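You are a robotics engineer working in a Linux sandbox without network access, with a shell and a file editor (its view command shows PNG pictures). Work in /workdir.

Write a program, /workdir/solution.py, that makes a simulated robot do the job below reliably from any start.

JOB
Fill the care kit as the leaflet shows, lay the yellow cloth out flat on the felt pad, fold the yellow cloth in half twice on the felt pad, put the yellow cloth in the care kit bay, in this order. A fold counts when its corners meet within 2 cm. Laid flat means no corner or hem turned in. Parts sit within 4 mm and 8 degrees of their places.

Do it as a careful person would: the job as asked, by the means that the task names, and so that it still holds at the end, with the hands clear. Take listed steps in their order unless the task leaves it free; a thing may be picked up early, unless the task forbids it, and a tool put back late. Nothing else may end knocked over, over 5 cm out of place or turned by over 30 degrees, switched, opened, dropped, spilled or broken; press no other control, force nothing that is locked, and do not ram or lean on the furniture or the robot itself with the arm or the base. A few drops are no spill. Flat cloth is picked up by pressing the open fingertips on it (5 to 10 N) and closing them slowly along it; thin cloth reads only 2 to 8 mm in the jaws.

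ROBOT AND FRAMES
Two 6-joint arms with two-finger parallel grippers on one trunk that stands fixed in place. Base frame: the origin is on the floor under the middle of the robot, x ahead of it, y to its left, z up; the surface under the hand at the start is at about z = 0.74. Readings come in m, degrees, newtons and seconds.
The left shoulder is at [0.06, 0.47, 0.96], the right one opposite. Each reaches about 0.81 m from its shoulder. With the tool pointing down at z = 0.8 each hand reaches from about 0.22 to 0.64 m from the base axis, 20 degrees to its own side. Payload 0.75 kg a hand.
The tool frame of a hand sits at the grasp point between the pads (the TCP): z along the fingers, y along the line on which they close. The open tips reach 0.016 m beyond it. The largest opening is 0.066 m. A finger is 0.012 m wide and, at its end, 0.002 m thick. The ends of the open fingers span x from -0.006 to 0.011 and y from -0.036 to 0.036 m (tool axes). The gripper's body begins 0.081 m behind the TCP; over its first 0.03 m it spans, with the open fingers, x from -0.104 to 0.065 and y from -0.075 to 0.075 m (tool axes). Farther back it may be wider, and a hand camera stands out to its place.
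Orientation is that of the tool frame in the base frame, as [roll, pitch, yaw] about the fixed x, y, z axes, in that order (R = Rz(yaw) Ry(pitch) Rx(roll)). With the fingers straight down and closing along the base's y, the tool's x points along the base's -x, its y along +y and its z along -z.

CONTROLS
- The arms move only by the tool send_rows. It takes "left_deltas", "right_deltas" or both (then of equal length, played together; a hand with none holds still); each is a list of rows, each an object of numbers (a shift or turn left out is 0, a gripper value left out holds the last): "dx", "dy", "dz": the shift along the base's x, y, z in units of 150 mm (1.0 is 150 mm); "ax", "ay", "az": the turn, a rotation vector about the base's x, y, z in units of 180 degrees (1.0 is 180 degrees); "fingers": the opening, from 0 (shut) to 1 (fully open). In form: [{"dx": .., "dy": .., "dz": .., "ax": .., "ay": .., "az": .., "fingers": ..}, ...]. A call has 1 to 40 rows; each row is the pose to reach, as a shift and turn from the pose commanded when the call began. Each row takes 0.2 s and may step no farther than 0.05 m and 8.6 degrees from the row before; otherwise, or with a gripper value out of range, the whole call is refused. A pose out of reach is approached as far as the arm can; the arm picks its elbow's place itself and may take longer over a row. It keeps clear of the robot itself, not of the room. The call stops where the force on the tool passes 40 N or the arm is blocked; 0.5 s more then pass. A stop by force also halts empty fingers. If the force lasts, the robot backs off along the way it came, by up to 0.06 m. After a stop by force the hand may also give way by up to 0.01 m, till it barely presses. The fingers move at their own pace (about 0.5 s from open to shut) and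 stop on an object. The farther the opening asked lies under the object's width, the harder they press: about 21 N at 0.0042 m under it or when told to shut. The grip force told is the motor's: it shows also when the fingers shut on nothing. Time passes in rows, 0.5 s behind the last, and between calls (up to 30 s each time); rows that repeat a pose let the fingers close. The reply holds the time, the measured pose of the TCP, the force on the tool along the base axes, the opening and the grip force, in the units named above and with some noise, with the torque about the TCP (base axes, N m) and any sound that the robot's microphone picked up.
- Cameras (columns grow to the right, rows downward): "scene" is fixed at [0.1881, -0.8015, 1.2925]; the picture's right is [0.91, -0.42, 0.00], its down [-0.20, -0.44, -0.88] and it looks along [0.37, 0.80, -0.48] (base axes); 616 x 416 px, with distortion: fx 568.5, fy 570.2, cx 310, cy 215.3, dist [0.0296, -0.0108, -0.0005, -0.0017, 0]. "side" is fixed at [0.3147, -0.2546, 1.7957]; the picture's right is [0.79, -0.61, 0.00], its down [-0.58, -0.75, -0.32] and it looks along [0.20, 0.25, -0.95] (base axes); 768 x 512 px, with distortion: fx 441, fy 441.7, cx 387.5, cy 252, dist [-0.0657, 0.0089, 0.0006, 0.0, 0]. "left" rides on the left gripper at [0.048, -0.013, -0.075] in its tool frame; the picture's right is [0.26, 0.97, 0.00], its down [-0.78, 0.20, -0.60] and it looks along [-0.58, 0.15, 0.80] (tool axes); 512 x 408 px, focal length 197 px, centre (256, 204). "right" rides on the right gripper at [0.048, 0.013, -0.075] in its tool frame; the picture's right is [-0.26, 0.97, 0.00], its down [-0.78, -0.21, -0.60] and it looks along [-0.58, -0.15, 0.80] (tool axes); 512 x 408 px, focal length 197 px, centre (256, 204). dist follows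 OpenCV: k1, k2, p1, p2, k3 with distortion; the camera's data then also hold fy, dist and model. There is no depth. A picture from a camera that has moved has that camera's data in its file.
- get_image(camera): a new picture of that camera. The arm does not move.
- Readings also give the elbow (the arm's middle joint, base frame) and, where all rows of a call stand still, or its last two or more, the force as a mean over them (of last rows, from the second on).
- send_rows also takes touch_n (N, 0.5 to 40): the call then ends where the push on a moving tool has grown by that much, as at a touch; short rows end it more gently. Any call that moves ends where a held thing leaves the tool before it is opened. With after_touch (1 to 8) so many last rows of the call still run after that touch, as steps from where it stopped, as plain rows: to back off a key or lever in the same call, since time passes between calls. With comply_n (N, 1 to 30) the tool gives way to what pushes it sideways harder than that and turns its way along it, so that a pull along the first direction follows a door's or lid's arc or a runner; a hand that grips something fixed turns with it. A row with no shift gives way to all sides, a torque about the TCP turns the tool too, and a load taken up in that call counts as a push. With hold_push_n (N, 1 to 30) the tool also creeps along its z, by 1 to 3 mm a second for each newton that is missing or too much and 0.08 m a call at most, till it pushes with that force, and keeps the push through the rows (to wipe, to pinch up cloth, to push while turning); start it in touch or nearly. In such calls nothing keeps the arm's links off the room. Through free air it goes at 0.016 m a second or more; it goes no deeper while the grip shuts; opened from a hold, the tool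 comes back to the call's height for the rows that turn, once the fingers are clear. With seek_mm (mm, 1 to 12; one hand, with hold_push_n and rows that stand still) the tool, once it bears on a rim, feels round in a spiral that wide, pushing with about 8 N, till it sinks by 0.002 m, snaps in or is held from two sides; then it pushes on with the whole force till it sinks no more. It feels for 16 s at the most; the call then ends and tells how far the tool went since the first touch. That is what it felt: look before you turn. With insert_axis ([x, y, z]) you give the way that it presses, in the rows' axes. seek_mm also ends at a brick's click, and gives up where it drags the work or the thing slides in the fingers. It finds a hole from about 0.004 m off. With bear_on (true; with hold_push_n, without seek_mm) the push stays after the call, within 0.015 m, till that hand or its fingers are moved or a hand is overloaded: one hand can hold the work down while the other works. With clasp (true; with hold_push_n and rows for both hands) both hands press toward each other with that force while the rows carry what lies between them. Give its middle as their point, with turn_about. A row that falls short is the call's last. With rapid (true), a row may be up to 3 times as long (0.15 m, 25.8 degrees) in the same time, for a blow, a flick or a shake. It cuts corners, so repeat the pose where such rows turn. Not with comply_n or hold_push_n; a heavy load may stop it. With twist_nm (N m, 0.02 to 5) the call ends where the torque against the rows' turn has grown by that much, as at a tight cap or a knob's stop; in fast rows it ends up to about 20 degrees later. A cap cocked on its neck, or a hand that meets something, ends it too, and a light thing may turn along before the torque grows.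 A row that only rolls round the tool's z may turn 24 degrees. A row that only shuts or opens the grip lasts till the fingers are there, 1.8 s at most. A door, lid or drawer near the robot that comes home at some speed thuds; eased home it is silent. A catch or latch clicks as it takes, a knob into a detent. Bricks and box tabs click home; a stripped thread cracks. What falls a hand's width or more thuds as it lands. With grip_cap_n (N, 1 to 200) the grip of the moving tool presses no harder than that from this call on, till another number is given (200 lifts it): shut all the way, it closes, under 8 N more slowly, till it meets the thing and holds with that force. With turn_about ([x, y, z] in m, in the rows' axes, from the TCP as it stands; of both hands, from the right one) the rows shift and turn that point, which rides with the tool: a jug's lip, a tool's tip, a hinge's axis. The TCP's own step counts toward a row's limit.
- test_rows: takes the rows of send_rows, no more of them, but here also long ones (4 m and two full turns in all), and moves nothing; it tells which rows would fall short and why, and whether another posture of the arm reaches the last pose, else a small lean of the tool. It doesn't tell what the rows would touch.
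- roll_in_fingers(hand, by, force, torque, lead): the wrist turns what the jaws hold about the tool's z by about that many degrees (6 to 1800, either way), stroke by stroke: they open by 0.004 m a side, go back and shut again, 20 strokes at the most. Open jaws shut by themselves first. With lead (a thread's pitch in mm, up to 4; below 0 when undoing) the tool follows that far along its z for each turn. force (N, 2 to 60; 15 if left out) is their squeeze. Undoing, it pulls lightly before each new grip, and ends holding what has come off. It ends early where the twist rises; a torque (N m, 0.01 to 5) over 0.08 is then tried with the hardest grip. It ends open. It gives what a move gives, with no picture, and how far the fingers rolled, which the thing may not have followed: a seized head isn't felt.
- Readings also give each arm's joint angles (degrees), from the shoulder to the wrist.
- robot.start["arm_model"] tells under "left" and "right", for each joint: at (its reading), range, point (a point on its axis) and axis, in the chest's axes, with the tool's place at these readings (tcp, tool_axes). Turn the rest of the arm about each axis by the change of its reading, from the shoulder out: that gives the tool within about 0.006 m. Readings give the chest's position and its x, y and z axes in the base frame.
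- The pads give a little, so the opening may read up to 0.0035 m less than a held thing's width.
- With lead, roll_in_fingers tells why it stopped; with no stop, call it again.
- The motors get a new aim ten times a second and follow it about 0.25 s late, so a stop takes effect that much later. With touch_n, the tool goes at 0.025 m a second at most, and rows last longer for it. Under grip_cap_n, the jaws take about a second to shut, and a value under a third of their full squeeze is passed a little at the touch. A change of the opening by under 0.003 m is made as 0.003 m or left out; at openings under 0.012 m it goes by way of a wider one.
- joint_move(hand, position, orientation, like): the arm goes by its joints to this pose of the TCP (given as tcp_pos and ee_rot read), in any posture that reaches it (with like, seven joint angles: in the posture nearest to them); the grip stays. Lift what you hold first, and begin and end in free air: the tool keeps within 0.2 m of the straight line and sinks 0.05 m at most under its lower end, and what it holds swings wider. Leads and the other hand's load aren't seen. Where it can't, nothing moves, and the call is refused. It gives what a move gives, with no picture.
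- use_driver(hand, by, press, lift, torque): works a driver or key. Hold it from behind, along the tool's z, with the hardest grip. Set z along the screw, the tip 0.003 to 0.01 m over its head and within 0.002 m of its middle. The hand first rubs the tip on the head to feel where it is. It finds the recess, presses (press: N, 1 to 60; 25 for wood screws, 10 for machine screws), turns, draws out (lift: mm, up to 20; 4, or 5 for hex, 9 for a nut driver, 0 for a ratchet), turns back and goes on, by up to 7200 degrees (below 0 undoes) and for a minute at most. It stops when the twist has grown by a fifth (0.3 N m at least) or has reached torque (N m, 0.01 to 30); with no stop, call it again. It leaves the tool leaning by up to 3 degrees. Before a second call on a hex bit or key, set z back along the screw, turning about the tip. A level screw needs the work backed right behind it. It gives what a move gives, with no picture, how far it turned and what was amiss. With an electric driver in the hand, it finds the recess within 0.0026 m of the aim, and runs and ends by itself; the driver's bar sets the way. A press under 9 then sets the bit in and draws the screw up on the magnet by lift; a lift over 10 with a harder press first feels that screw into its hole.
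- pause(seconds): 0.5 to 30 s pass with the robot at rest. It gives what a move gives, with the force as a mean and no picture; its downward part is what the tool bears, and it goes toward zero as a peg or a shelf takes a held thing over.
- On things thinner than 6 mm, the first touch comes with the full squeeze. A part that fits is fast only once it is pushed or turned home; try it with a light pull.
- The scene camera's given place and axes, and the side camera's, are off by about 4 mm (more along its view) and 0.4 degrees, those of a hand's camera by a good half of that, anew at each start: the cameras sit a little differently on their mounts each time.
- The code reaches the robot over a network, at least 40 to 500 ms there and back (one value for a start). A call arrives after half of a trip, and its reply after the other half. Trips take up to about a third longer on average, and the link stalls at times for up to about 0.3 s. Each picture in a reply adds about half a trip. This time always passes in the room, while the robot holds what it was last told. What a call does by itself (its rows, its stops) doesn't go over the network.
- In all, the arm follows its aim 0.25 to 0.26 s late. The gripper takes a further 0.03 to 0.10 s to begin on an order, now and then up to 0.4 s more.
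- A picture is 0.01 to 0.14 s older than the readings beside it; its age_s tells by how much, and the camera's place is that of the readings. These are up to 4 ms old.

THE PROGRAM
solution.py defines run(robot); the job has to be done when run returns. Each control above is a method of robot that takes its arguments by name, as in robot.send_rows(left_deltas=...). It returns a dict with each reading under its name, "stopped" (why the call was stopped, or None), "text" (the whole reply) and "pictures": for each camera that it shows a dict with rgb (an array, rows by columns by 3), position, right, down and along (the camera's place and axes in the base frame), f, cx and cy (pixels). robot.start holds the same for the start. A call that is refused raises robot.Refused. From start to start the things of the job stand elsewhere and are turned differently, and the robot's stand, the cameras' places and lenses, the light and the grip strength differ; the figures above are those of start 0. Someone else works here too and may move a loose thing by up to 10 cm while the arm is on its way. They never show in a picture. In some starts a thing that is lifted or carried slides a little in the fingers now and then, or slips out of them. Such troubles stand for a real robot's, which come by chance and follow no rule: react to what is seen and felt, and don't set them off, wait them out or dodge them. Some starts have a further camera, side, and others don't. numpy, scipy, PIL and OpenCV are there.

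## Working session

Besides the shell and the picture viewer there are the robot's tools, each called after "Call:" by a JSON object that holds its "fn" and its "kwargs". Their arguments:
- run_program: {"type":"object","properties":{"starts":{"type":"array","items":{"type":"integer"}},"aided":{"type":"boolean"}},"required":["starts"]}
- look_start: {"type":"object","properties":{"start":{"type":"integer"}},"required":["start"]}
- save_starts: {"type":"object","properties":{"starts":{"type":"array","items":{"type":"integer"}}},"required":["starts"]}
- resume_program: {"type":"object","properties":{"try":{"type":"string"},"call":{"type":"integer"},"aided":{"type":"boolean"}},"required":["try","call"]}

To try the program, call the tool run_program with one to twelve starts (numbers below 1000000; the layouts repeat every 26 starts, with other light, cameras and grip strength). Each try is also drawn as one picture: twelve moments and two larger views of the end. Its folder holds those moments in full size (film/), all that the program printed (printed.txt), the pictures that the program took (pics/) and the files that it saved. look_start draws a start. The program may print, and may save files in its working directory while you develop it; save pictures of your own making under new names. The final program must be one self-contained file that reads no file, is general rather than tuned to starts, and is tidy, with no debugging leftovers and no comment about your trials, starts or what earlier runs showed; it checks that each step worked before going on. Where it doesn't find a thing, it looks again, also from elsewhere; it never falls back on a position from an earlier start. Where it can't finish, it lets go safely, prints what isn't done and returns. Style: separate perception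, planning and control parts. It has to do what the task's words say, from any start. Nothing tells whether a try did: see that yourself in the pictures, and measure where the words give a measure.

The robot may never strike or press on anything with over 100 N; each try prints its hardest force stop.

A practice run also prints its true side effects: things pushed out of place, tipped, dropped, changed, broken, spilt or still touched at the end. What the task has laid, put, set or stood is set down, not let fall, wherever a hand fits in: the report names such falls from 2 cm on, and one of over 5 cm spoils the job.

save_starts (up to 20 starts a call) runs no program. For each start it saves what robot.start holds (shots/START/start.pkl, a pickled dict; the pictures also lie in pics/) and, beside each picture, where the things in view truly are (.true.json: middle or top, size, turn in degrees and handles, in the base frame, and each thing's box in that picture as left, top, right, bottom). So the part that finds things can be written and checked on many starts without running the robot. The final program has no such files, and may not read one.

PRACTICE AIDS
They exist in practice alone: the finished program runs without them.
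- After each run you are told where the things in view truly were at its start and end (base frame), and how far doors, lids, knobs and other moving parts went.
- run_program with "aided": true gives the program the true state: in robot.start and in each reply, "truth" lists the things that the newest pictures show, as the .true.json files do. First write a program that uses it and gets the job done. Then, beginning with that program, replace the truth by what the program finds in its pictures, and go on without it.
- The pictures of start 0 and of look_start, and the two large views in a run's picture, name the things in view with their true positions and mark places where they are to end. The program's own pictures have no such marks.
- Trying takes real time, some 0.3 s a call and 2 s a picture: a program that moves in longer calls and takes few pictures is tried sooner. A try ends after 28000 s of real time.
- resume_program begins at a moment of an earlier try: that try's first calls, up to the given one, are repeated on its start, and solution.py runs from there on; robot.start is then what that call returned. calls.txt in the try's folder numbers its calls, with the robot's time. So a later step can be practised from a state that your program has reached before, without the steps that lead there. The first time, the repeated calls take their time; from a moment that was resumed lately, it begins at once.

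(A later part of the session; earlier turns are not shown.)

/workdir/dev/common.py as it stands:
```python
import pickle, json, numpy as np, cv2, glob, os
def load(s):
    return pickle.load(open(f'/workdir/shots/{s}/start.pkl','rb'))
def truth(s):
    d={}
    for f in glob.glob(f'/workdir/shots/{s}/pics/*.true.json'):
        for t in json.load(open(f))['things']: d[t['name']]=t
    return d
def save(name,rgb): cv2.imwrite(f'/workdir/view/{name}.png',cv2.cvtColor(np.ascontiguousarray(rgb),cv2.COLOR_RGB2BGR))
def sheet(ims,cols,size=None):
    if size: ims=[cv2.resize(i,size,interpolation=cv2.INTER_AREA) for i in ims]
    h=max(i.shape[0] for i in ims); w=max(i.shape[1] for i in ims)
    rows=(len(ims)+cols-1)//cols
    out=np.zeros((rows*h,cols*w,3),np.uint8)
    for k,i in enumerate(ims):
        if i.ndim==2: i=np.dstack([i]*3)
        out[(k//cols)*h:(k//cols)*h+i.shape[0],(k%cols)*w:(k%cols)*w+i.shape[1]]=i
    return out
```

View /workdir/view/scenes0.png

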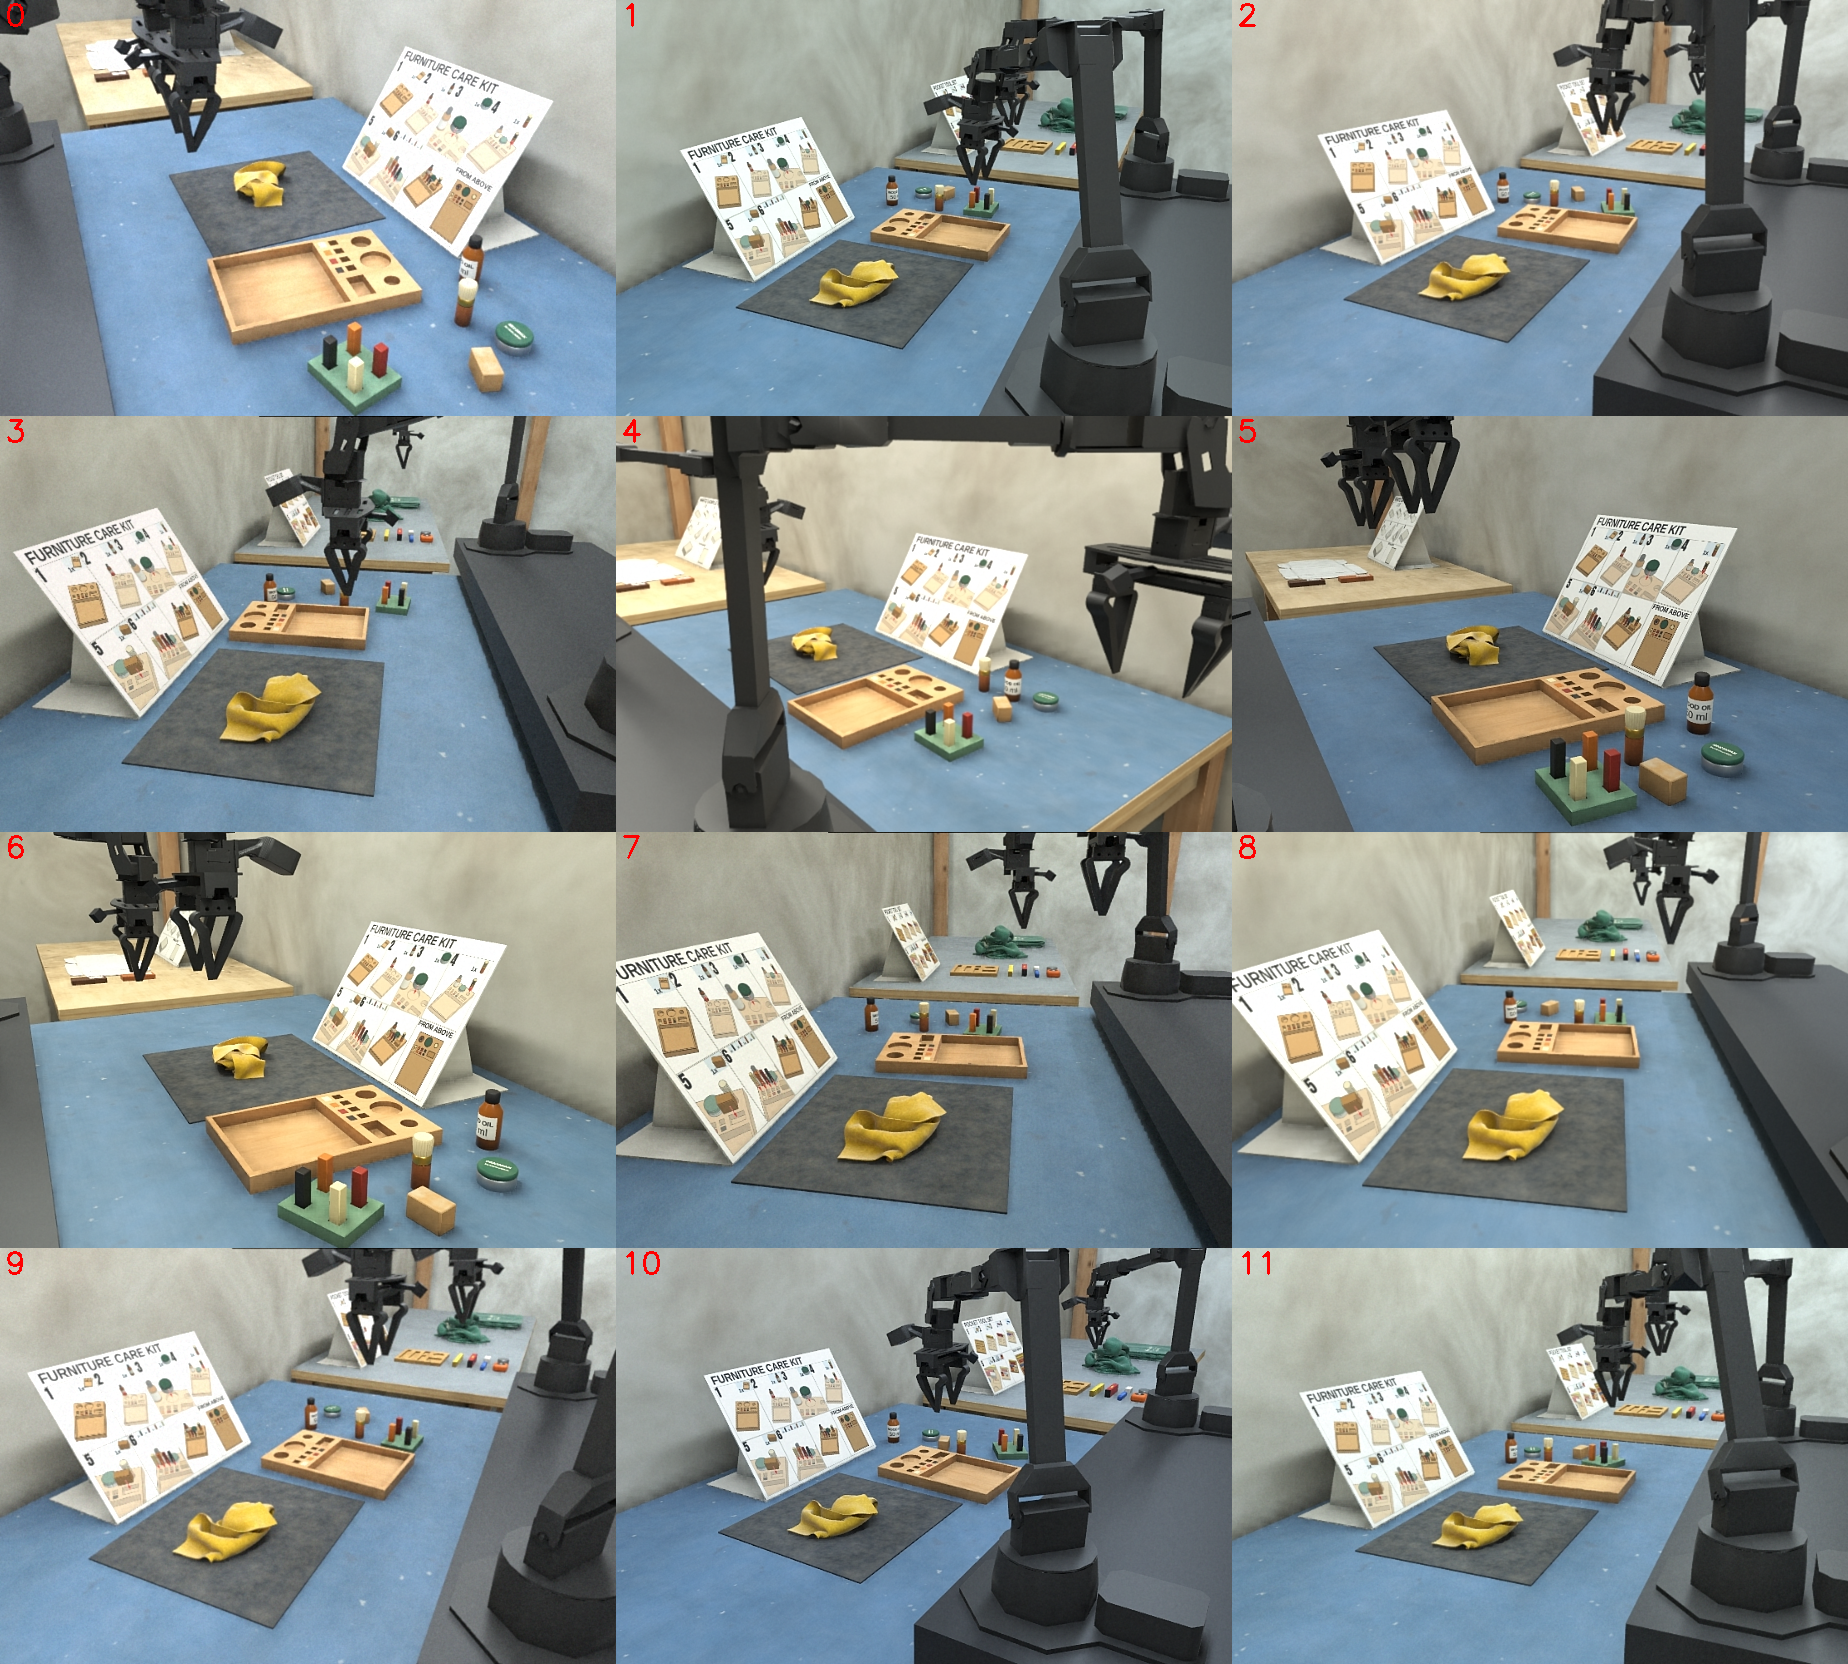

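```bash
cd /workdir/dev; python3 -c "
from common import *
for s in range(26):
    st=load(s); t=truth(s)
    def f(n):
        if n not in t: return '-'
        v=t[n]; c=v.get('centre',v.get('top')); return '%.2f,%.2f,%d'%(c[0],c[1],v.get('yaw',0))
    print(s,'tray',f('care kit tray'),'pad',f('felt pad'),'cl',f('yellow cloth'),t['yellow cloth']['lies_open'],'bot',f('small oil bottle'),'tin',f('beeswax tin'),'dau',f('round wax dauber'),'cork',f('cork rubbing block'),'blk',f('wax stick block'))
names={}
for s in range(26):
    for n,v in truth(s).items(): names.setdefault(n,set()).add(tuple(v.get('size',[])))
for n,v in names.items(): print(n,v)
ims=[]
for s in range(12):
    im=load(s)['pictures']['side']['rgb'].copy(); cv2.putText(im,str(s),(5,25),0,1,(255,0,0),2); ims.append(im)
save('sides0',sheet(ims,3,(640,427)))
"
```

```text
0 tray 0.50,-0.11,-95 pad 0.56,0.21,-90 cl 0.54,0.24,0 0.2 bot 0.75,-0.21,-114 tin 0.71,-0.35,-89 dau 0.67,-0.29,-94 cork 0.63,-0.39,-110 blk 0.47,-0.32,-77
1 tray 0.51,-0.14,-90 pad 0.56,0.17,-90 cl 0.54,0.19,0 0.2 bot 0.73,-0.32,-107 tin 0.68,-0.43,-116 dau 0.59,-0.33,-96 cork 0.61,-0.44,-103 blk 0.48,-0.37,-86
2 tray 0.49,-0.07,-86 pad 0.56,0.27,-90 cl 0.54,0.29,0 0.2 bot 0.76,-0.21,-106 tin 0.69,-0.25,-94 dau 0.61,-0.24,-73 cork 0.58,-0.33,-51 blk -
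3 tray 0.57,0.04,-89 pad 0.56,0.36,-90 cl 0.54,0.39,0 0.2 bot 0.69,-0.10,-89 tin 0.66,-0.17,-72 dau 0.49,-0.10,-114 cork 0.56,-0.23,-62 blk -
4 tray 0.48,-0.08,-89 pad 0.56,0.27,-90 cl 0.54,0.29,0 0.2 bot 0.71,-0.23,-79 tin 0.74,-0.30,-79 dau 0.70,-0.16,-101 cork 0.64,-0.27,-125 blk -
5 tray 0.52,-0.10,-93 pad 0.56,0.21,-90 cl 0.54,0.24,0 0.2 bot 0.68,-0.25,-70 tin 0.63,-0.34,-80 dau 0.54,-0.28,-91 cork 0.52,-0.35,-86 blk 0.44,-0.31,-96
6 tray 0.55,-0.15,-90 pad 0.56,0.17,-90 cl 0.54,0.19,0 0.2 bot 0.75,-0.28,-113 tin 0.69,-0.36,-61 dau 0.59,-0.33,-106 cork 0.56,-0.40,-77 blk 0.46,-0.34,-66
7 tray 0.51,-0.16,-86 pad 0.56,0.17,-90 cl 0.54,0.19,0 0.2 bot 0.75,-0.33,-66 tin 0.64,-0.43,-60 dau 0.61,-0.35,-91 cork 0.55,-0.43,-70 blk 0.46,-0.33,-96
8 tray 0.50,-0.07,-88 pad 0.56,0.27,-90 cl 0.54,0.29,0 0.2 bot 0.68,-0.22,-107 tin 0.67,-0.32,-101 dau 0.49,-0.20,-105 cork 0.58,-0.31,-119 blk -
9 tray 0.49,0.05,-93 pad 0.56,0.36,-90 cl 0.54,0.39,0 0.2 bot 0.65,-0.12,-64 tin 0.63,-0.24,-118 dau 0.51,-0.12,-83 cork 0.54,-0.24,-57 blk 0.39,-0.12,-93
10 tray 0.48,-0.05,-92 pad 0.56,0.27,-90 cl 0.54,0.29,0 0.2 bot 0.75,-0.20,-123 tin 0.67,-0.27,-58 dau 0.53,-0.19,-69 cork 0.60,-0.22,-68 blk -
11 tray 0.51,-0.12,-88 pad 0.56,0.21,-90 cl 0.54,0.24,0 0.2 bot 0.73,-0.26,-68 tin 0.70,-0.34,-65 dau 0.63,-0.28,-69 cork 0.56,-0.38,-99 blk 0.47,-0.32,-111
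12 tray 0.56,-0.11,-94 pad 0.56,0.21,-90 cl 0.54,0.24,0 0.2 bot 0.77,-0.22,-116 tin 0.73,-0.33,-115 dau 0.60,-0.28,-95 cork 0.60,-0.34,-79 blk 0.44,-0.31,-93
13 tray 0.56,-0.12,-91 pad 0.60,0.21,-90 cl 0.59,0.24,0 0.2 bot 0.79,-0.27,-71 tin 0.71,-0.30,-73 dau 0.60,-0.28,-112 cork 0.56,-0.36,-119 blk 0.43,-0.31,-74
14 tray 0.49,-0.04,-89 pad 0.56,0.27,-90 cl 0.54,0.29,0 0.2 bot 0.73,-0.19,-92 tin 0.64,-0.33,-67 dau 0.58,-0.17,-118 cork 0.51,-0.31,-100 blk 0.42,-0.27,-77
15 tray 0.51,-0.16,-83 pad 0.56,0.17,-90 cl 0.54,0.19,0 0.2 bot 0.73,-0.34,-102 tin 0.76,-0.41,-106 dau 0.61,-0.35,-126 cork 0.54,-0.44,-114 blk -
16 tray 0.52,-0.06,-85 pad 0.56,0.27,-90 cl 0.54,0.29,0 0.2 bot 0.73,-0.14,-94 tin 0.65,-0.33,-58 dau 0.56,-0.22,-66 cork 0.56,-0.34,-73 blk 0.42,-0.26,-114
17 tray 0.53,-0.16,-97 pad 0.56,0.17,-90 cl 0.54,0.19,0 0.2 bot 0.71,-0.35,-119 tin 0.66,-0.43,-109 dau 0.54,-0.33,-91 cork 0.59,-0.44,-100 blk -
18 tray 0.47,-0.05,-95 pad - cl 0.54,0.29,0 0.2 bot 0.69,-0.16,-60 tin 0.71,-0.31,-94 dau 0.69,-0.09,-100 cork 0.56,-0.27,-55 blk 0.41,-0.25,-115
19 tray 0.54,-0.11,-85 pad - cl 0.54,0.24,0 0.2 bot 0.65,-0.26,-70 tin 0.68,-0.34,-113 dau 0.56,-0.27,-113 cork 0.60,-0.36,-100 blk -
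20 tray 0.50,-0.06,-89 pad 0.56,0.27,-90 cl 0.54,0.29,0 0.2 bot 0.72,-0.17,-74 tin 0.71,-0.29,-118 dau 0.56,-0.23,-122 cork 0.57,-0.34,-84 blk 0.47,-0.28,-104
21 tray 0.55,-0.05,-86 pad 0.56,0.27,-90 cl 0.54,0.29,0 0.2 bot 0.71,-0.23,-102 tin 0.67,-0.32,-81 dau 0.59,-0.23,-105 cork 0.57,-0.34,-99 blk 0.44,-0.28,-99
22 tray 0.57,-0.10,-94 pad 0.56,0.21,-90 cl 0.54,0.24,0 0.2 bot 0.70,-0.30,-98 tin 0.62,-0.40,-100 dau 0.53,-0.27,-113 cork 0.60,-0.32,-61 blk 0.45,-0.34,-95
23 tray 0.58,-0.17,-88 pad 0.56,0.17,-90 cl 0.54,0.19,0 0.2 bot 0.78,-0.25,-120 tin 0.68,-0.35,-68 dau 0.56,-0.33,-92 cork 0.55,-0.43,-71 blk 0.46,-0.38,-113
24 tray 0.55,-0.15,-90 pad 0.56,0.17,-90 cl 0.54,0.19,0 0.2 bot 0.78,-0.24,-113 tin 0.65,-0.42,-95 dau 0.66,-0.32,-80 cork 0.57,-0.36,-89 blk -
25 tray 0.54,-0.16,-84 pad 0.56,0.17,-90 cl 0.54,0.19,0 0.2 bot 0.75,-0.33,-100 tin 0.73,-0.41,-94 dau 0.62,-0.34,-84 cork 0.55,-0.35,-117 blk -
care kit tray {(0.192, 0.3, 0.026)}
small oil bottle {(0.034, 0.034, 0.086)}
beeswax tin {(0.051, 0.051, 0.024)}
round wax dauber {(0.027, 0.027, 0.073)}
cork rubbing block {(0.05, 0.028, 0.032)}
cream filler stick {(0.014, 0.014, 0.056)}
orange filler stick {(0.014, 0.014, 0.056)}
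red filler stick {(0.014, 0.014, 0.056)}
black filler stick {(0.014, 0.014, 0.056)}
yellow cloth {()}
felt pad {(0.37, 0.35)}
care kit bay {(0.174, 0.174)}
wax stick block {(0.096, 0.08, 0.018)}
blue marking crayon {(0.09, 0.016, 0.017)}
orange pocket tape {(0.052, 0.052, 0.026)}
```

View /workdir/view/sides0.png

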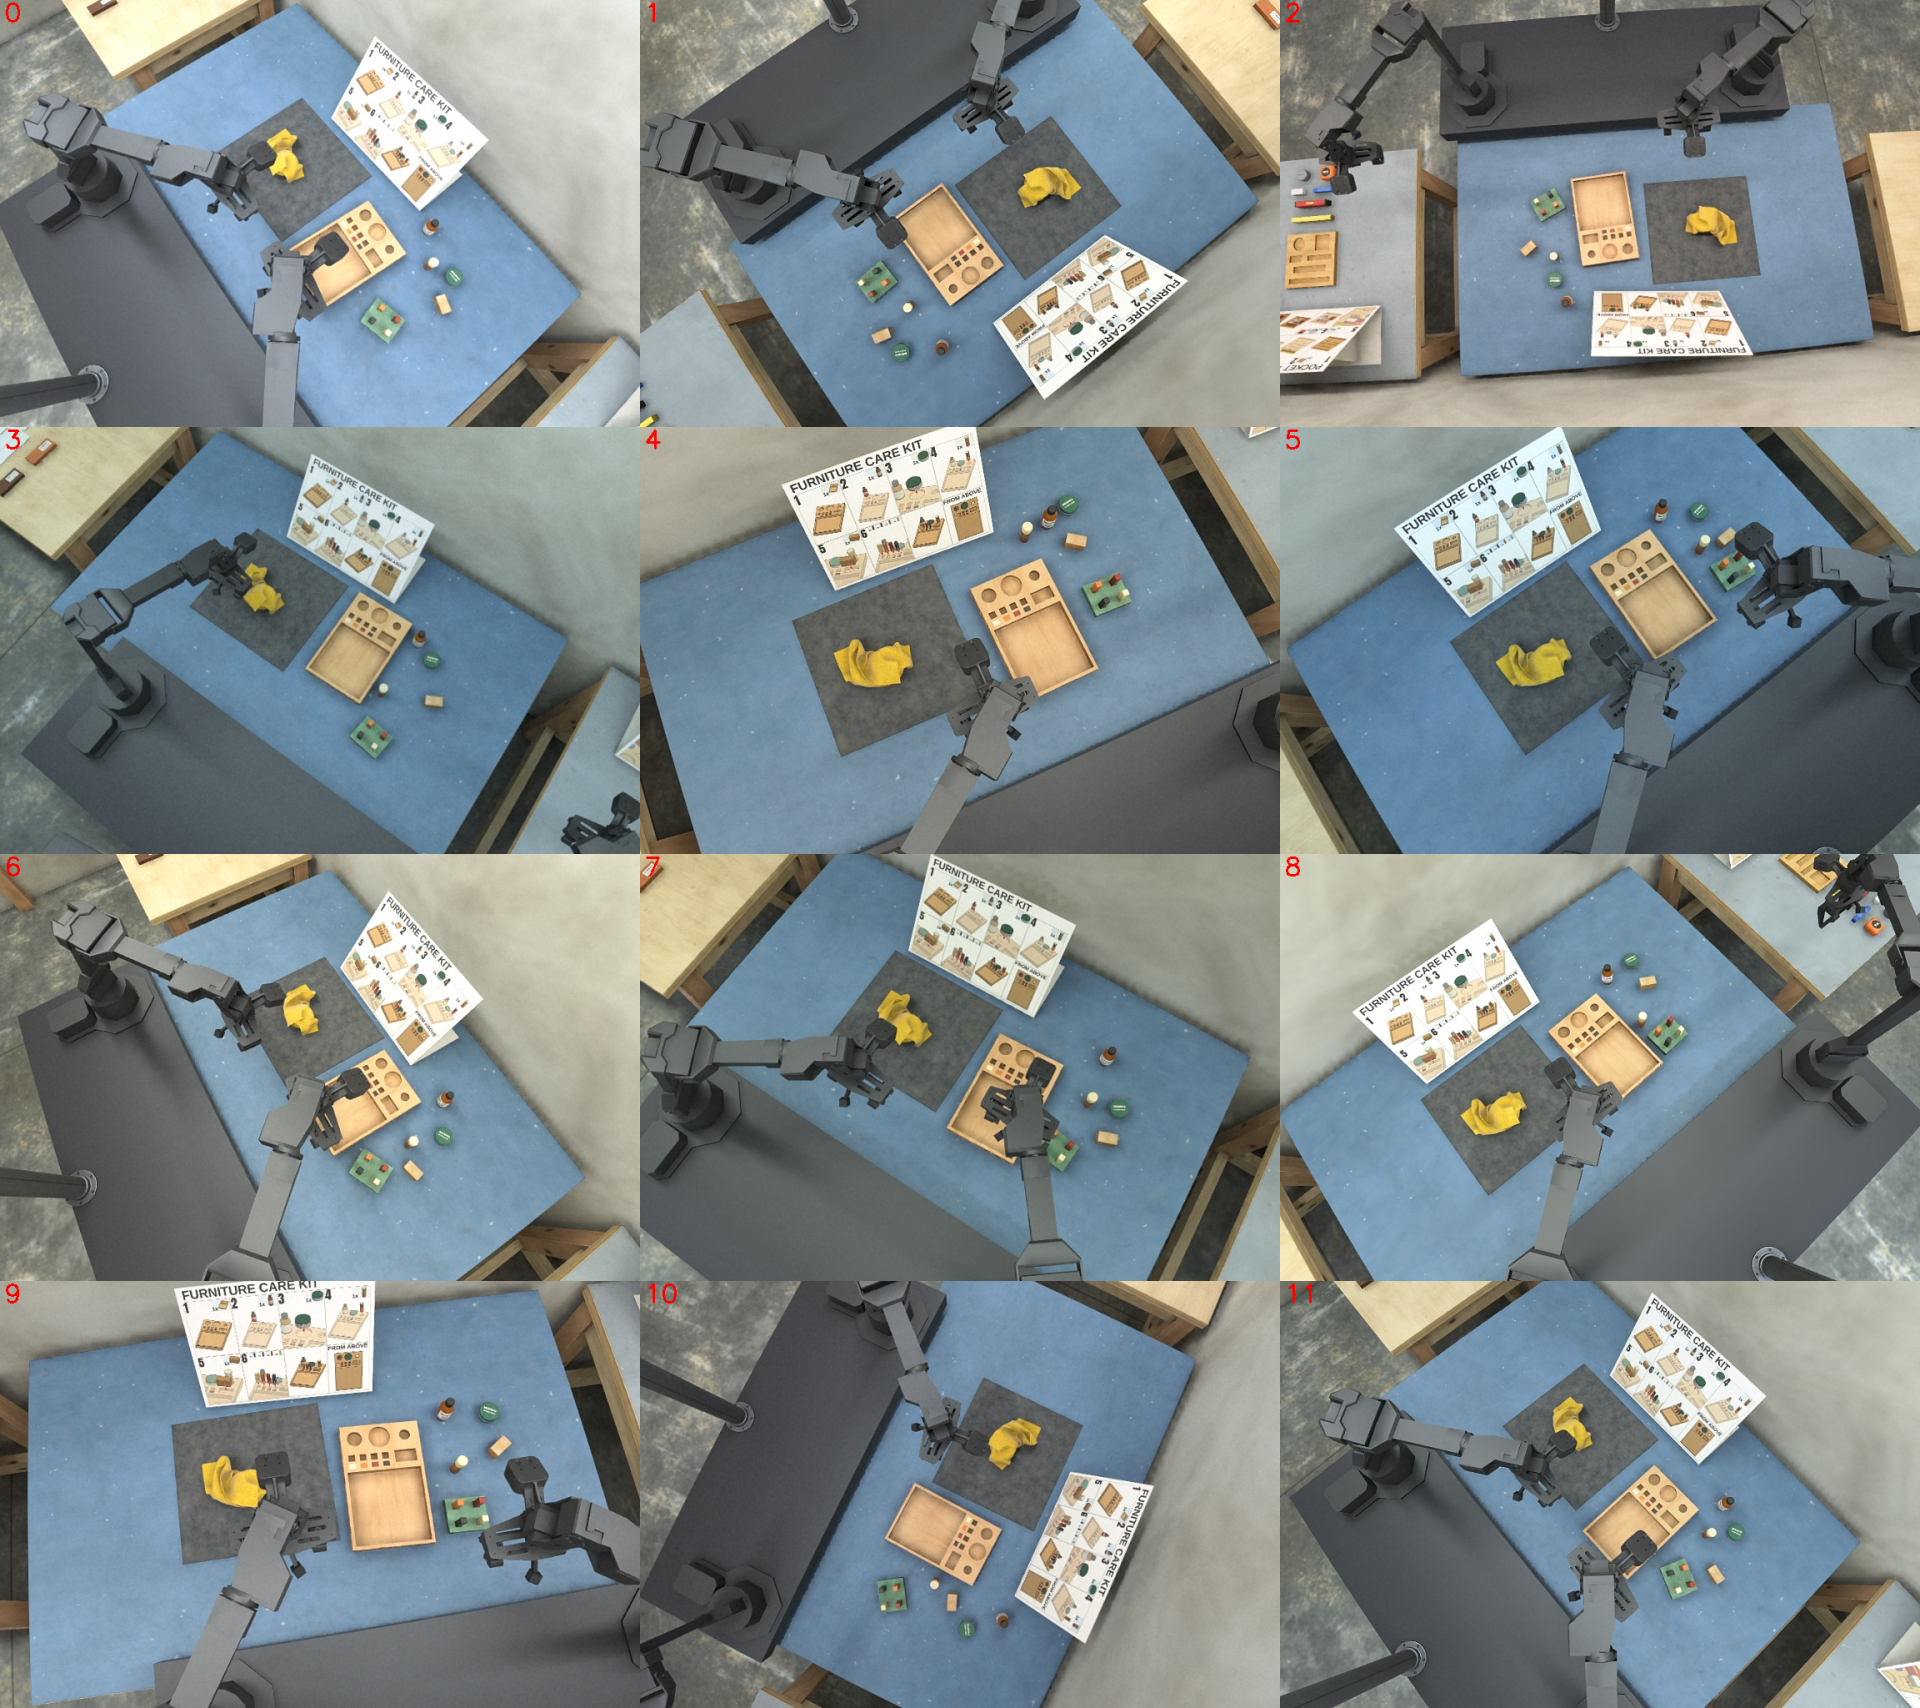

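```bash
cd /workdir/dev; python3 -c "
from common import *
a=load(5)['pictures']['scene']['rgb']
save('a',cv2.resize(a[80:400,180:560],None,fx=4,fy=4,interpolation=cv2.INTER_CUBIC))
for s in range(26):
    st=load(s); print(s,st['left_tcp_pos'],st['left_ee_rot'],st['right_tcp_pos'],st['right_ee_rot'],st['pictures']['side']['position'],st['pictures']['side']['f'],st['pictures']['left']['f'])
"
```

```text
0 [0.3395, 0.0963, 1.0274] [179.3, -0.5, 179.8] [0.324, -0.1405, 1.0485] [-179.3, -0.6, -179.8] [ 0.3147 -0.2546  1.7957] 441.0 196.7
1 [0.3338, 0.1138, 0.9923] [179.2, -0.5, 179.8] [0.3623, -0.2077, 1.0327] [-179.4, -0.6, -179.6] [ 0.57   -0.1249  1.8521] 451.2 196.7
2 [0.3157, 0.1593, 1.055] [179.3, -0.5, 179.9] [0.3319, -0.7097, 1.03] [178.9, -1.1, 179.9] [ 0.6768 -0.0797  1.9702] 432.2 196.7
3 [0.4396, 0.3808, 0.9758] [179.9, -0.8, 180.0] [0.3719, -0.6564, 1.0655] [179.2, -1.5, 179.9] [ 0.0679 -0.1848  2.2866] 643.8 196.7
4 [0.3305, 0.1247, 1.0047] [179.3, -0.6, 179.8] [0.33, -0.7128, 1.0588] [178.9, -1.1, 179.9] [0.2817 0.1894 1.9179] 604.6 196.7
5 [0.3296, 0.1261, 1.0322] [179.4, -0.7, 179.8] [0.319, -0.1506, 1.0679] [-179.3, -0.6, -179.8] [0.3198 0.2065 1.7856] 499.9 196.7
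6 [0.3406, 0.0894, 0.9769] [179.3, -0.7, 179.9] [0.3709, -0.1906, 1.0249] [-179.5, -0.6, -179.7] [ 0.3078 -0.3377  1.7462] 420.9 196.7
7 [0.2802, 0.0715, 1.0738] [179.3, -0.5, 179.7] [0.3839, -0.2258, 1.0305] [-179.5, -0.7, -179.8] [ 0.1071 -0.2714  2.115 ] 643.8 196.7
8 [0.3273, 0.1324, 1.0355] [179.2, -0.6, 179.8] [0.3306, -0.7105, 1.011] [178.9, -1.3, 179.8] [0.1972 0.1874 1.8958] 485.0 196.7
9 [0.342, 0.2873, 1.0725] [179.5, -0.7, 179.9] [0.2801, -0.0677, 1.075] [-179.1, -0.5, -179.7] [0.2359 0.2486 1.8162] 553.9 196.7
10 [0.3778, 0.1771, 0.9963] [179.5, -0.6, 179.8] [0.3349, -0.7048, 0.9925] [178.9, -1.2, 179.9] [0.5118 0.0237 1.9728] 478.9 196.7
11 [0.3424, 0.0859, 1.0013] [179.1, -0.5, 179.8] [0.3051, -0.1776, 1.0803] [-179.4, -0.5, -179.8] [ 0.32   -0.1657  1.8126] 425.8 196.7
12 [0.383, 0.1651, 0.9817] [179.5, -0.6, 179.9] [0.3682, -0.196, 1.0267] [-179.5, -0.6, -179.7] [ 0.4841 -0.1874  1.8241] 430.6 196.7
13 [0.3775, 0.1764, 0.9949] [179.4, -0.8, 179.9] [0.3519, -0.2245, 1.0301] [-179.6, -0.6, -179.9] [ 0.3995 -0.1942  1.7842] 388.1 196.7
14 [0.2665, 0.1125, 1.0699] [179.2, -0.4, 179.9] [0.3708, -0.1904, 1.008] [-179.4, -0.7, -179.8] [0.5727 0.2102 1.8293] 517.0 196.7
15 [0.2852, 0.0435, 1.0648] [179.3, -0.5, 179.7] [0.282, -0.7558, 1.0103] [178.7, -1.0, 179.9] [ 0.2206 -0.0593  1.925 ] 643.8 196.7
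16 [0.3327, 0.1189, 1.053] [179.2, -0.6, 179.8] [0.3361, -0.1059, 1.0342] [-179.3, -0.6, -179.8] [ 0.2785 -0.1009  1.815 ] 460.2 196.7
17 [0.2844, 0.0483, 1.0464] [179.1, -0.4, 179.8] [0.2775, -0.7585, 0.9894] [178.6, -1.0, 179.9] [ 0.1455 -0.3837  1.8962] 555.2 196.7
18 [0.3644, 0.2038, 0.9852] [179.4, -0.6, 179.9] [0.3396, -0.0937, 0.9856] [-179.3, -0.4, -179.8] [0.2912 0.0066 1.8557] 529.0 196.7
19 [0.3321, 0.1189, 0.996] [179.2, -0.6, 179.8] [0.3063, -0.7347, 0.996] [178.9, -1.2, 179.9] [ 0.2034 -0.0834  1.9326] 638.1 196.7
20 [0.3227, 0.1429, 0.9956] [179.4, -0.6, 179.8] [0.3212, -0.1464, 1.065] [-179.5, -0.5, -179.7] [ 0.3357 -0.0162  1.837 ] 508.0 196.7
21 [0.367, 0.1981, 0.9923] [179.3, -0.7, 179.8] [0.3306, -0.1239, 1.0358] [-179.2, -0.4, -179.8] [ 0.247  -0.2013  1.7639] 482.4 196.7
22 [0.2787, 0.0763, 1.0461] [179.2, -0.4, 179.8] [0.3637, -0.2039, 0.9885] [-179.4, -0.6, -179.8] [ 0.2467 -0.2326  1.7718] 489.0 196.7
23 [0.3327, 0.1177, 1.0203] [179.3, -0.6, 179.7] [0.3088, -0.1711, 1.0826] [-179.3, -0.5, -179.8] [ 0.2997 -0.1935  1.7956] 426.2 196.7
24 [0.3336, 0.1142, 0.9984] [179.4, -0.6, 179.8] [0.285, -0.7535, 1.0023] [178.8, -1.1, 179.9] [0.4715 0.006  1.955 ] 643.8 196.7
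25 [0.3473, 0.0611, 1.0223] [179.2, -0.5, 179.8] [0.2822, -0.755, 0.9924] [178.8, -1.2, 179.9] [0.1917 0.0147 1.8979] 643.8 196.7
```

View /workdir/view/a.png

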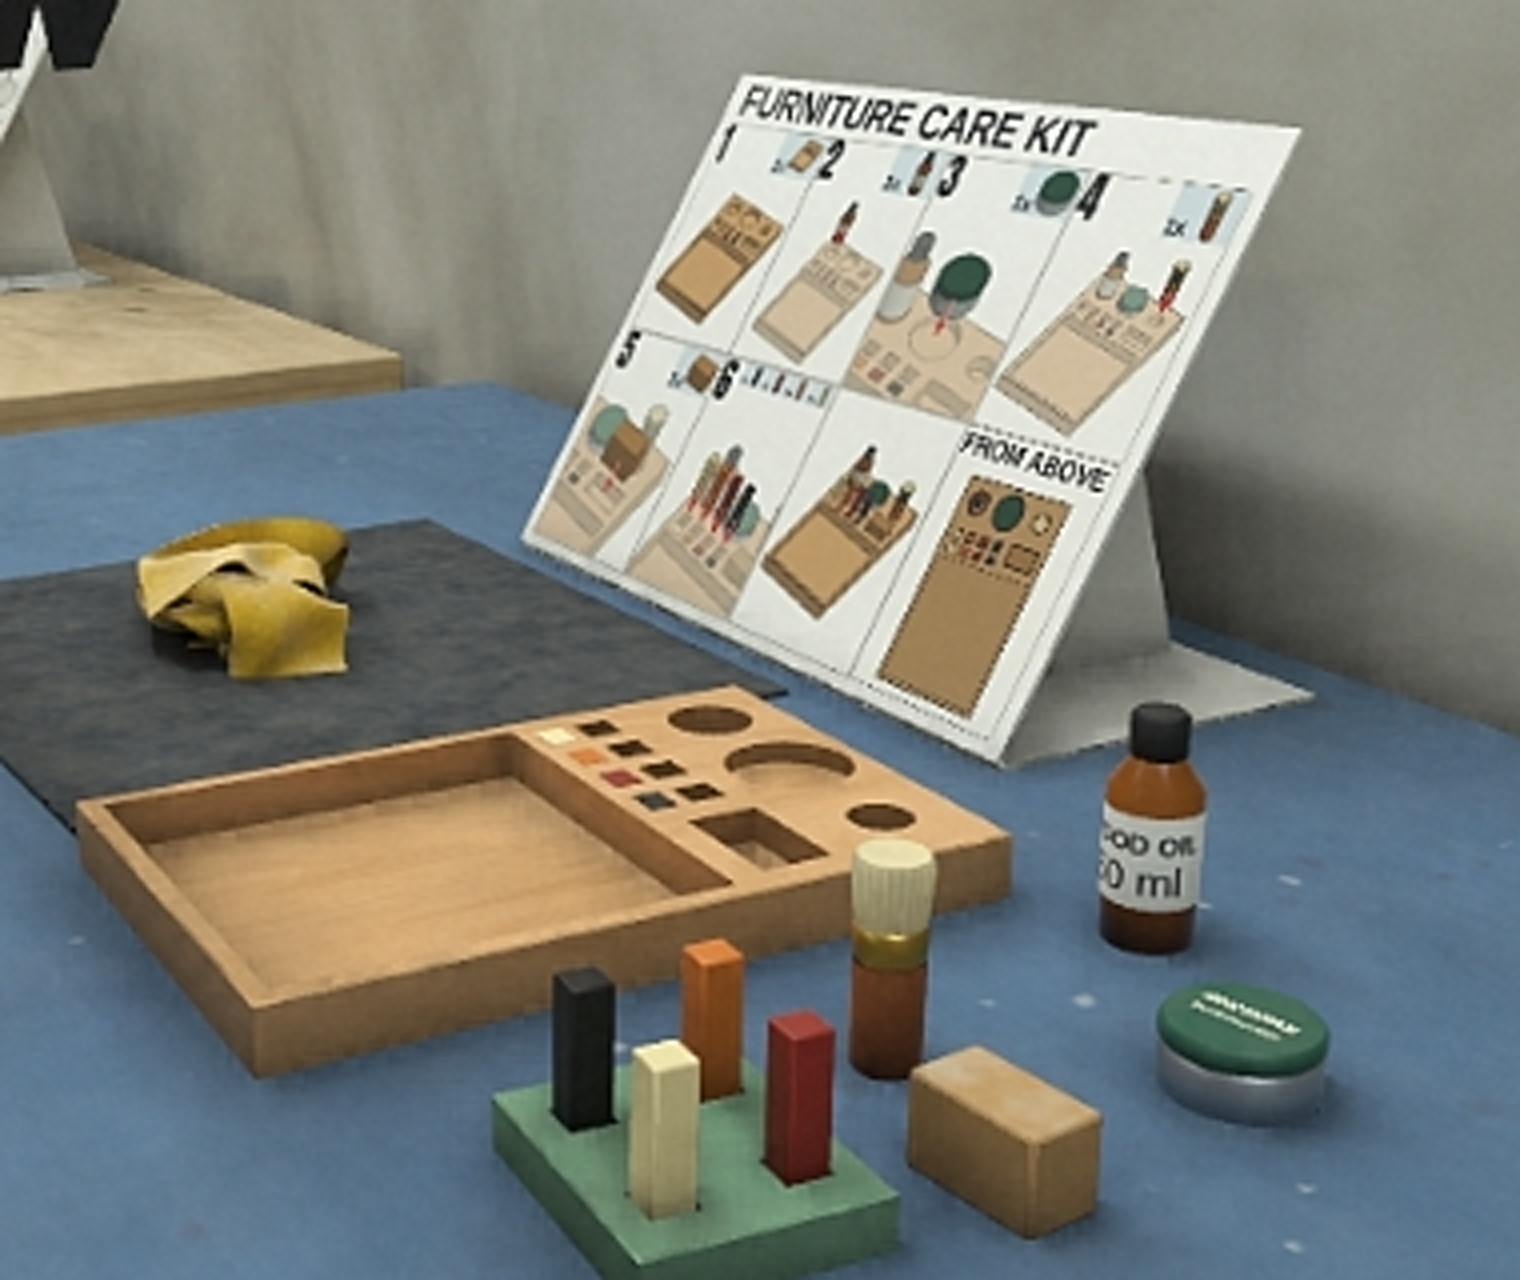

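```bash
cd /workdir; cat > solution.py <<'E'
import os, time, sys, numpy as np
def run(robot):
    print(os.getcwd(), os.listdir('.'), os.path.exists('/workdir/dev/common.py'), os.cpu_count(), sys.version)
    print([a for a in dir(robot) if not a.startswith('_')])
    t=time.time()
    r=robot.send_rows(right_deltas=[{'dx':0.1*i} for i in range(1,9)])
    print(time.time()-t, r['text'], list(r['pictures']), list(r))
    t=time.time()
    r=robot.get_image(camera='right'); print(time.time()-t, r['text'], list(r['pictures']), list(r))
    t=time.time()
    r=robot.test_rows(right_deltas=[{'dx':0.3*i} for i in range(1,9)]); print(time.time()-t, r)
    t=time.time()
    r=robot.pause(seconds=1); print(time.time()-t, r['text'])
    t=time.time()
    r=robot.joint_move(hand='right',position=[0.5,-0.1,0.9],orientation=[180,0,180]); print(time.time()-t, r['text'])
    r=robot.get_image(camera='right'); r=robot.get_image(camera='scene')
    print(r.get('truth'))
E
```

```text
(no output)
```

Call:
{"fn": "run_program", "kwargs": {"starts": [0], "aided": true}}

```text
start 0: the program ran to its end; ended at 5 s after 7 calls; force stops 0; side effects: none; picture: runs/003_start0/film.png
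truly, at the start (base frame, m): care kit tray middle [0.501, -0.112, 0.753], turned -95.0 degrees; small oil bottle middle [0.746, -0.207, 0.783], turned -114.0 degrees; beeswax tin middle [0.707, -0.355, 0.752], turned -89.0 degrees; round wax dauber middle [0.672, -0.287, 0.776], turned -94.0 degrees; cork rubbing block middle [0.628, -0.389, 0.756], turned -110.0 degrees; cream filler stick middle [0.456, -0.35, 0.774], turned -77.0 degrees; orange filler stick middle [0.485, -0.291, 0.774], turned -77.0 degrees; red filler stick middle [0.496, -0.34, 0.774], turned -77.0 degrees; black filler stick middle [0.444, -0.301, 0.774], turned -77.0 degrees; yellow cloth middle [0.54, 0.24, 0.763], its own corners [[0.505, 0.229, 0.744], [0.56, 0.159, 0.744], [0.48, 0.21, 0.769], [0.612, 0.332, 0.748]], 20% lying open; felt pad top [0.555, 0.215, 0.743], turned -90.0 degrees; care kit bay top [0.448, -0.107, 0.746], turned -95.0 degrees; wax stick block middle [0.47, -0.32, 0.749], turned -77.0 degrees
truly, at the end (base frame, m): care kit tray middle [0.501, -0.112, 0.753], turned -95.0 degrees; small oil bottle middle [0.746, -0.207, 0.783], turned -114.0 degrees; beeswax tin middle [0.707, -0.355, 0.752], turned -89.0 degrees; round wax dauber middle [0.672, -0.287, 0.776], turned -94.0 degrees; cork rubbing block middle [0.628, -0.389, 0.756], turned -110.0 degrees; cream filler stick middle [0.456, -0.35, 0.774], turned -77.0 degrees; orange filler stick middle [0.485, -0.291, 0.774], turned -77.0 degrees; red filler stick middle [0.496, -0.34, 0.774], turned -77.0 degrees; black filler stick middle [0.444, -0.301, 0.774], turned -77.0 degrees; yellow cloth middle [0.54, 0.24, 0.763], its own corners [[0.505, 0.229, 0.744], [0.56, 0.159, 0.744], [0.48, 0.21,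 0.769], [0.612, 0.332, 0.748]], 20% lying open; felt pad top [0.555, 0.215, 0.743], turned -90.0 degrees; care kit bay top [0.448, -0.107, 0.746], turned -95.0 degrees; wax stick block middle [0.47, -0.32, 0.749], turned -77.0 degrees; leaflet middle [0.859, 0.066, 0.873], turned -88.0 degrees
 -0.1015, 0.8911]
right_ee_rot: [-178.9, -0.9, -179.8]
right_contact_force: [-14.8, -13.0, -1.9]
right_wrist_torque: [-0.07, -0.03, -0.01]
right_finger_gap: 0.066
right_finger_force: 0.0
right_joint angles: [40.3, 53.1, 0.0, 37.3, -0.2, 91.1, 40.1]
right_elbow: [0.2701, -0.2921, 1.093]
chest position: [-0.0001, -0.0, 0.9601]
chest axes: [[1.0, 0.0, 0.0], [0.0, 1.0, 0.0], [0.0, 0.0, 1.0]]
[{'name': 'care kit tray', 'centre': [0.501, -0.112, 0.753], 'size': [0.192, 0.3, 0.026], 'yaw': -95.0, 'tilt': 0, 'foot_top_z': [0.74, 0.766]}, {'name': 'small oil bottle', 'centre': [0.746, -0.207, 0.783], 'size': [0.034, 0.034, 0.086], 'yaw': -114.0, 'tilt': 0, 'foot_top_z': [0.74, 0.826]}, {'name': 'beeswax tin', 'centre': [0.707, -0.355, 0.752], 'size': [0.051, 0.051, 0.024], 'yaw': -89.0, 'tilt': 0, 'foot_top_z': [0.74, 0.764]}, {'name': 'round wax dauber', 'centre': [0.672, -0.287, 0.776], 'size': [0.027, 0.027, 0.073], 'yaw': -94.0, 'tilt': 0, 'foot_top_z': [0.74, 0.813]}, {'name': 'cork rubbing block', 'centre': [0.628, -0.389, 0.756], 'size': [0.05, 0.028, 0.032], 'yaw': -110.0, 'tilt': 0, 'foot_top_z': [0.74, 0.772]}, {'name': 'cream filler stick', 'centre': [0.456, -0.35, 0.774], 'size': [0.014, 0.014, 0.056], 'yaw': -77.0, 'tilt': 0, 'foot_top_z': [0.746, 0.802]}, {'name': 'orange filler stick', 'centre': [0.485, -0.291, 0.774], 'size': [0.014, 0.014, 0.056], 'yaw': -77.0, 'tilt': 0, 'foot_top_z': [0.746, 0.802]}, {'name': 'red filler stick', 'centre': [0.496, -0.34, 0.774], 'size': [0.014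, 0.014, 0.056], 'yaw': -77.0, 'tilt': 0, 'foot_top_z': [0.746, 0.802]}, {'name': 'black filler stick', 'centre': [0.444, -0.301, 0.774], 'size': [0.014, 0.014, 0.056], 'yaw': -77.0, 'tilt': 0, 'foot_top_z': [0.746, 0.802]}, {'name': 'yellow cloth', 'centre': [0.54, 0.24, 0.763], 'corners': [[0.48, 0.21, 0.769], [0.56, 0.159, 0.744], [0.612, 0.332, 0.748], [0.536, 0.326, 0.748]], 'top_z': 0.796, 'own_corners': [[0.505, 0.229, 0.744], [0.56, 0.159, 0.744], [0.48, 0.21, 0.769], [0.612, 0.332, 0.748]], 'lies_open': 0.2}, {'name': 'felt pad', 'top': [0.555, 0.215, 0.743], 'size': [0.37, 0.35], 'yaw': -90.0}, {'name': 'care kit bay', 'top': [0.448, -0.107, 0.746], 'size': [0.174, 0.174], 'yaw': -95.0}, {'name': 'wax stick block', 'centre': [0.47, -0.32, 0.749], 'size': [0.096, 0.08, 0.018], 'yaw': -77.0, 'tilt': 0, 'foot_top_z': [0.74, 0.758]}, {'name': 'leaflet', 'centre': [0.859, 0.066, 0.873], 'size': [0.42, 0.193, 0.265], 'yaw': -88.0, 'tilt': 0, 'foot_top_z': [0.74, 1.005]}]
```

```bash
cd /workdir; ls runs; ls -R runs/003_start0; cat runs/003_start0/calls.txt; cut -c1-600 runs/003_start0/printed.txt | head -120
```

```text
003_start0
runs/003_start0:
calls.txt
film
film.png
pics
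printed.txt
solution.py

runs/003_start0/film:
00_0s.png
01_0s.png
02_5s.png
03_5s.png
04_5s.png
05_5s.png
06_5s.png
07_5s.png
08_5s.png
09_5s.png
10_5s.png
11_5s.png

runs/003_start0/pics:
000_left.json
000_left.png
000_right.json
000_right.png
000_scene.json
000_scene.png
000_side.json
000_side.png
002_right.json
002_right.png
007_right.json
007_right.png
008_scene.json
008_scene.png
1 2.3 s send_rows
2 2.4 s get_image
3 2.5 s test_rows
4 4.0 s pause
5 5.2 s joint_move
6 5.2 s get_image
7 5.3 s get_image
/workdir/runs/003_start0 ['.link', 'solution.py', 'printed.txt', 'pics'] True 2 3.13.15 (main, Aug  5 2026, 12:25:43) [GCC 15.3.0]
['Refused', 'start']
1.1364634037017822 clock: 2.3
left_tcp_pos: [0.3395, 0.0964, 1.0276]
left_ee_rot: [179.3, -0.6, 179.8]
left_contact_force: [-3.4, 5.4, -2.6]
left_wrist_torque: [-0.23, -0.12, 0.01]
left_finger_gap: 0.066
left_finger_force: 0.1
left_joint angles: [53.2, 22.6, 0.0, 64.9, 0.0, 93.4, 52.9]
left_elbow: [0.162, 0.334, 1.214]
right_tcp_pos: [0.4431, -0.1397, 1.049]
right_ee_rot: [-179.3, -0.5, -179.8]
right_contact_force: [-13.0, -10.6, -7.7]
right_wrist_torque: [0.21, -0.14, -0.04]
right_finger_gap: 0.066
right_finger_force: 0.0
right_joint angles: [40.8, 34.3, 0.0, 41.4, -0.2, 105.2, 40.5]
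right_elbow: [0.2251, -0.3271, 1.1739]
right joints allow a turn about the tool's z of: [130.0, -210.0]
chest position: [-0.0001, -0.0, 0.9601]
chest axes: [[1.0, 0.0, 0.0], [0.0, 1.0, 0.0], [0.0, 0.0, 1.0]] [] ['stopped', 'text', 'clock', 'left_tcp_pos', 'left_ee_rot', 'left_contact_force', 'left_wrist_torque', 'left_finger_gap', 'left_finger_force', 'left_joint angles', 'left_elbow', 'right_tcp_pos', 'right_ee_rot', 'right_contact_force', 'right_wrist_torque', 'right_finger_gap', 'right_finger_force', 'right_joint angles', 'right_elbow', "right joints allow a turn about the tool's z of", 'chest position', 'chest axes', 'truth', 'pictures']
0.5705070495605469 taken ['right'] ['stopped', 'text', 'taken', 'truth', 'pictures']
0.16453838348388672 {'stopped': None, 'text': 'right hand would fall short: row 1, 2, 3, 4, 5, 6, 7, 8 (row 1: the arm is stretched; short by 0.016 m and 0.0 degrees; no clear posture reaches the last pose from here)', 'right hand would fall short': 'row 1, 2, 3, 4, 5, 6, 7, 8 (row 1: the arm is stretched; short by 0.016 m and 0.0 degrees; no clear posture reaches the last pose from here)', 'truth': [{'name': 'care kit tray', 'centre': [0.501, -0.112, 0.753], 'size': [0.192, 0.3, 0.026], 'yaw': -95.0, 'tilt': 0, 'foot_top_z': [0.74, 0.766]}, {'name': 'small oil bottle', 'centre': [0.746, -0.20
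0.6803140640258789 clock: 4.0
left_tcp_pos: [0.3395, 0.0963, 1.0277]
left_ee_rot: [179.3, -0.5, 179.8]
left_contact_force: [-3.4, 5.5, -1.9]
left_mean force: [-3.38, 4.41, -2.76]
left_wrist_torque: [-0.16, -0.14, 0.02]
left_finger_gap: 0.066
left_finger_force: 0.2
left_joint angles: [53.2, 22.6, 0.0, 64.9, 0.0, 93.5, 52.9]
left_elbow: [0.162, 0.334, 1.214]
right_tcp_pos: [0.4433, -0.1397, 1.049]
right_ee_rot: [-179.3, -0.5, -179.8]
right_contact_force: [-10.2, -8.3, -5.2]
right_mean force: [-10.2, -8.26, -5.44]
right_wrist_torque: [0.1, -0.07, -0.03]
right_finger_gap: 0.066
right_finger_force: 0.0
right_joint angles: [40.8, 34.3, 0.0, 41.3, -0.2, 105.2, 40.5]
right_elbow: [0.2251, -0.3271, 1.1739]
chest position: [-0.0001, -0.0, 0.9601]
chest axes: [[1.0, 0.0, 0.0], [0.0, 1.0, 0.0], [0.0, 0.0, 1.0]]
0.5762765407562256 clock: 5.2
left_tcp_pos: [0.3395, 0.0963, 1.0278]
left_ee_rot: [179.3, -0.5, 179.8]
left_contact_force: [-3.6, 4.0, -2.1]
left_wrist_torque: [-0.11, -0.1, 0.02]
left_finger_gap: 0.066
left_finger_force: 0.1
left_joint angles: [53.2, 22.6, 0.0, 64.9, 0.0, 93.5, 52.9]
left_elbow: [0.162, 0.334, 1.214]
right_tcp_pos: [0.4959, -0.1015, 0.8911]
right_ee_rot: [-178.9, -0.9, -179.8]
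right_contact_force: [-14.8, -13.0, -1.9]
right_wrist_torque: [-0.07, -0.03, -0.01]
right_finger_gap: 0.066
right_finger_force: 0.0
right_joint angles: [40.3, 53.1, 0.0, 37.3, -0.2, 91.1, 40.1]
right_elbow: [0.2701, -0.2921, 1.093]
chest position: [-0.0001, -0.0, 0.9601]
chest axes: [[1.0, 0.0, 0.0], [0.0, 1.0, 0.0], [0.0, 0.0, 1.0]]
[{'name': 'care kit tray', 'centre': [0.501, -0.112, 0.753], 'size': [0.192, 0.3, 0.026], 'yaw': -95.0, 'tilt': 0, 'foot_top_z': [0.74, 0.766]}, {'name': 'small oil bottle', 'centre': [0.746, -0.207, 0.783], 'size': [0.034, 0.034, 0.086], 'yaw': -114.0, 'tilt': 0, 'foot_top_z': [0.74, 0.826]}, {'name': 'beeswax tin', 'centre': [0.707, -0.355, 0.752], 'size': [0.051, 0.051, 0.024], 'yaw': -89.0, 'tilt': 0, 'foot_top_z': [0.74, 0.764]}, {'name': 'round wax dauber', 'centre': [0.672, -0.287, 0.776], 'size': [0.027, 0.027, 0.073], 'yaw': -94.0, 'tilt': 0, 'foot_top_z': [0.74, 0.813]}, {'name': 'co
```

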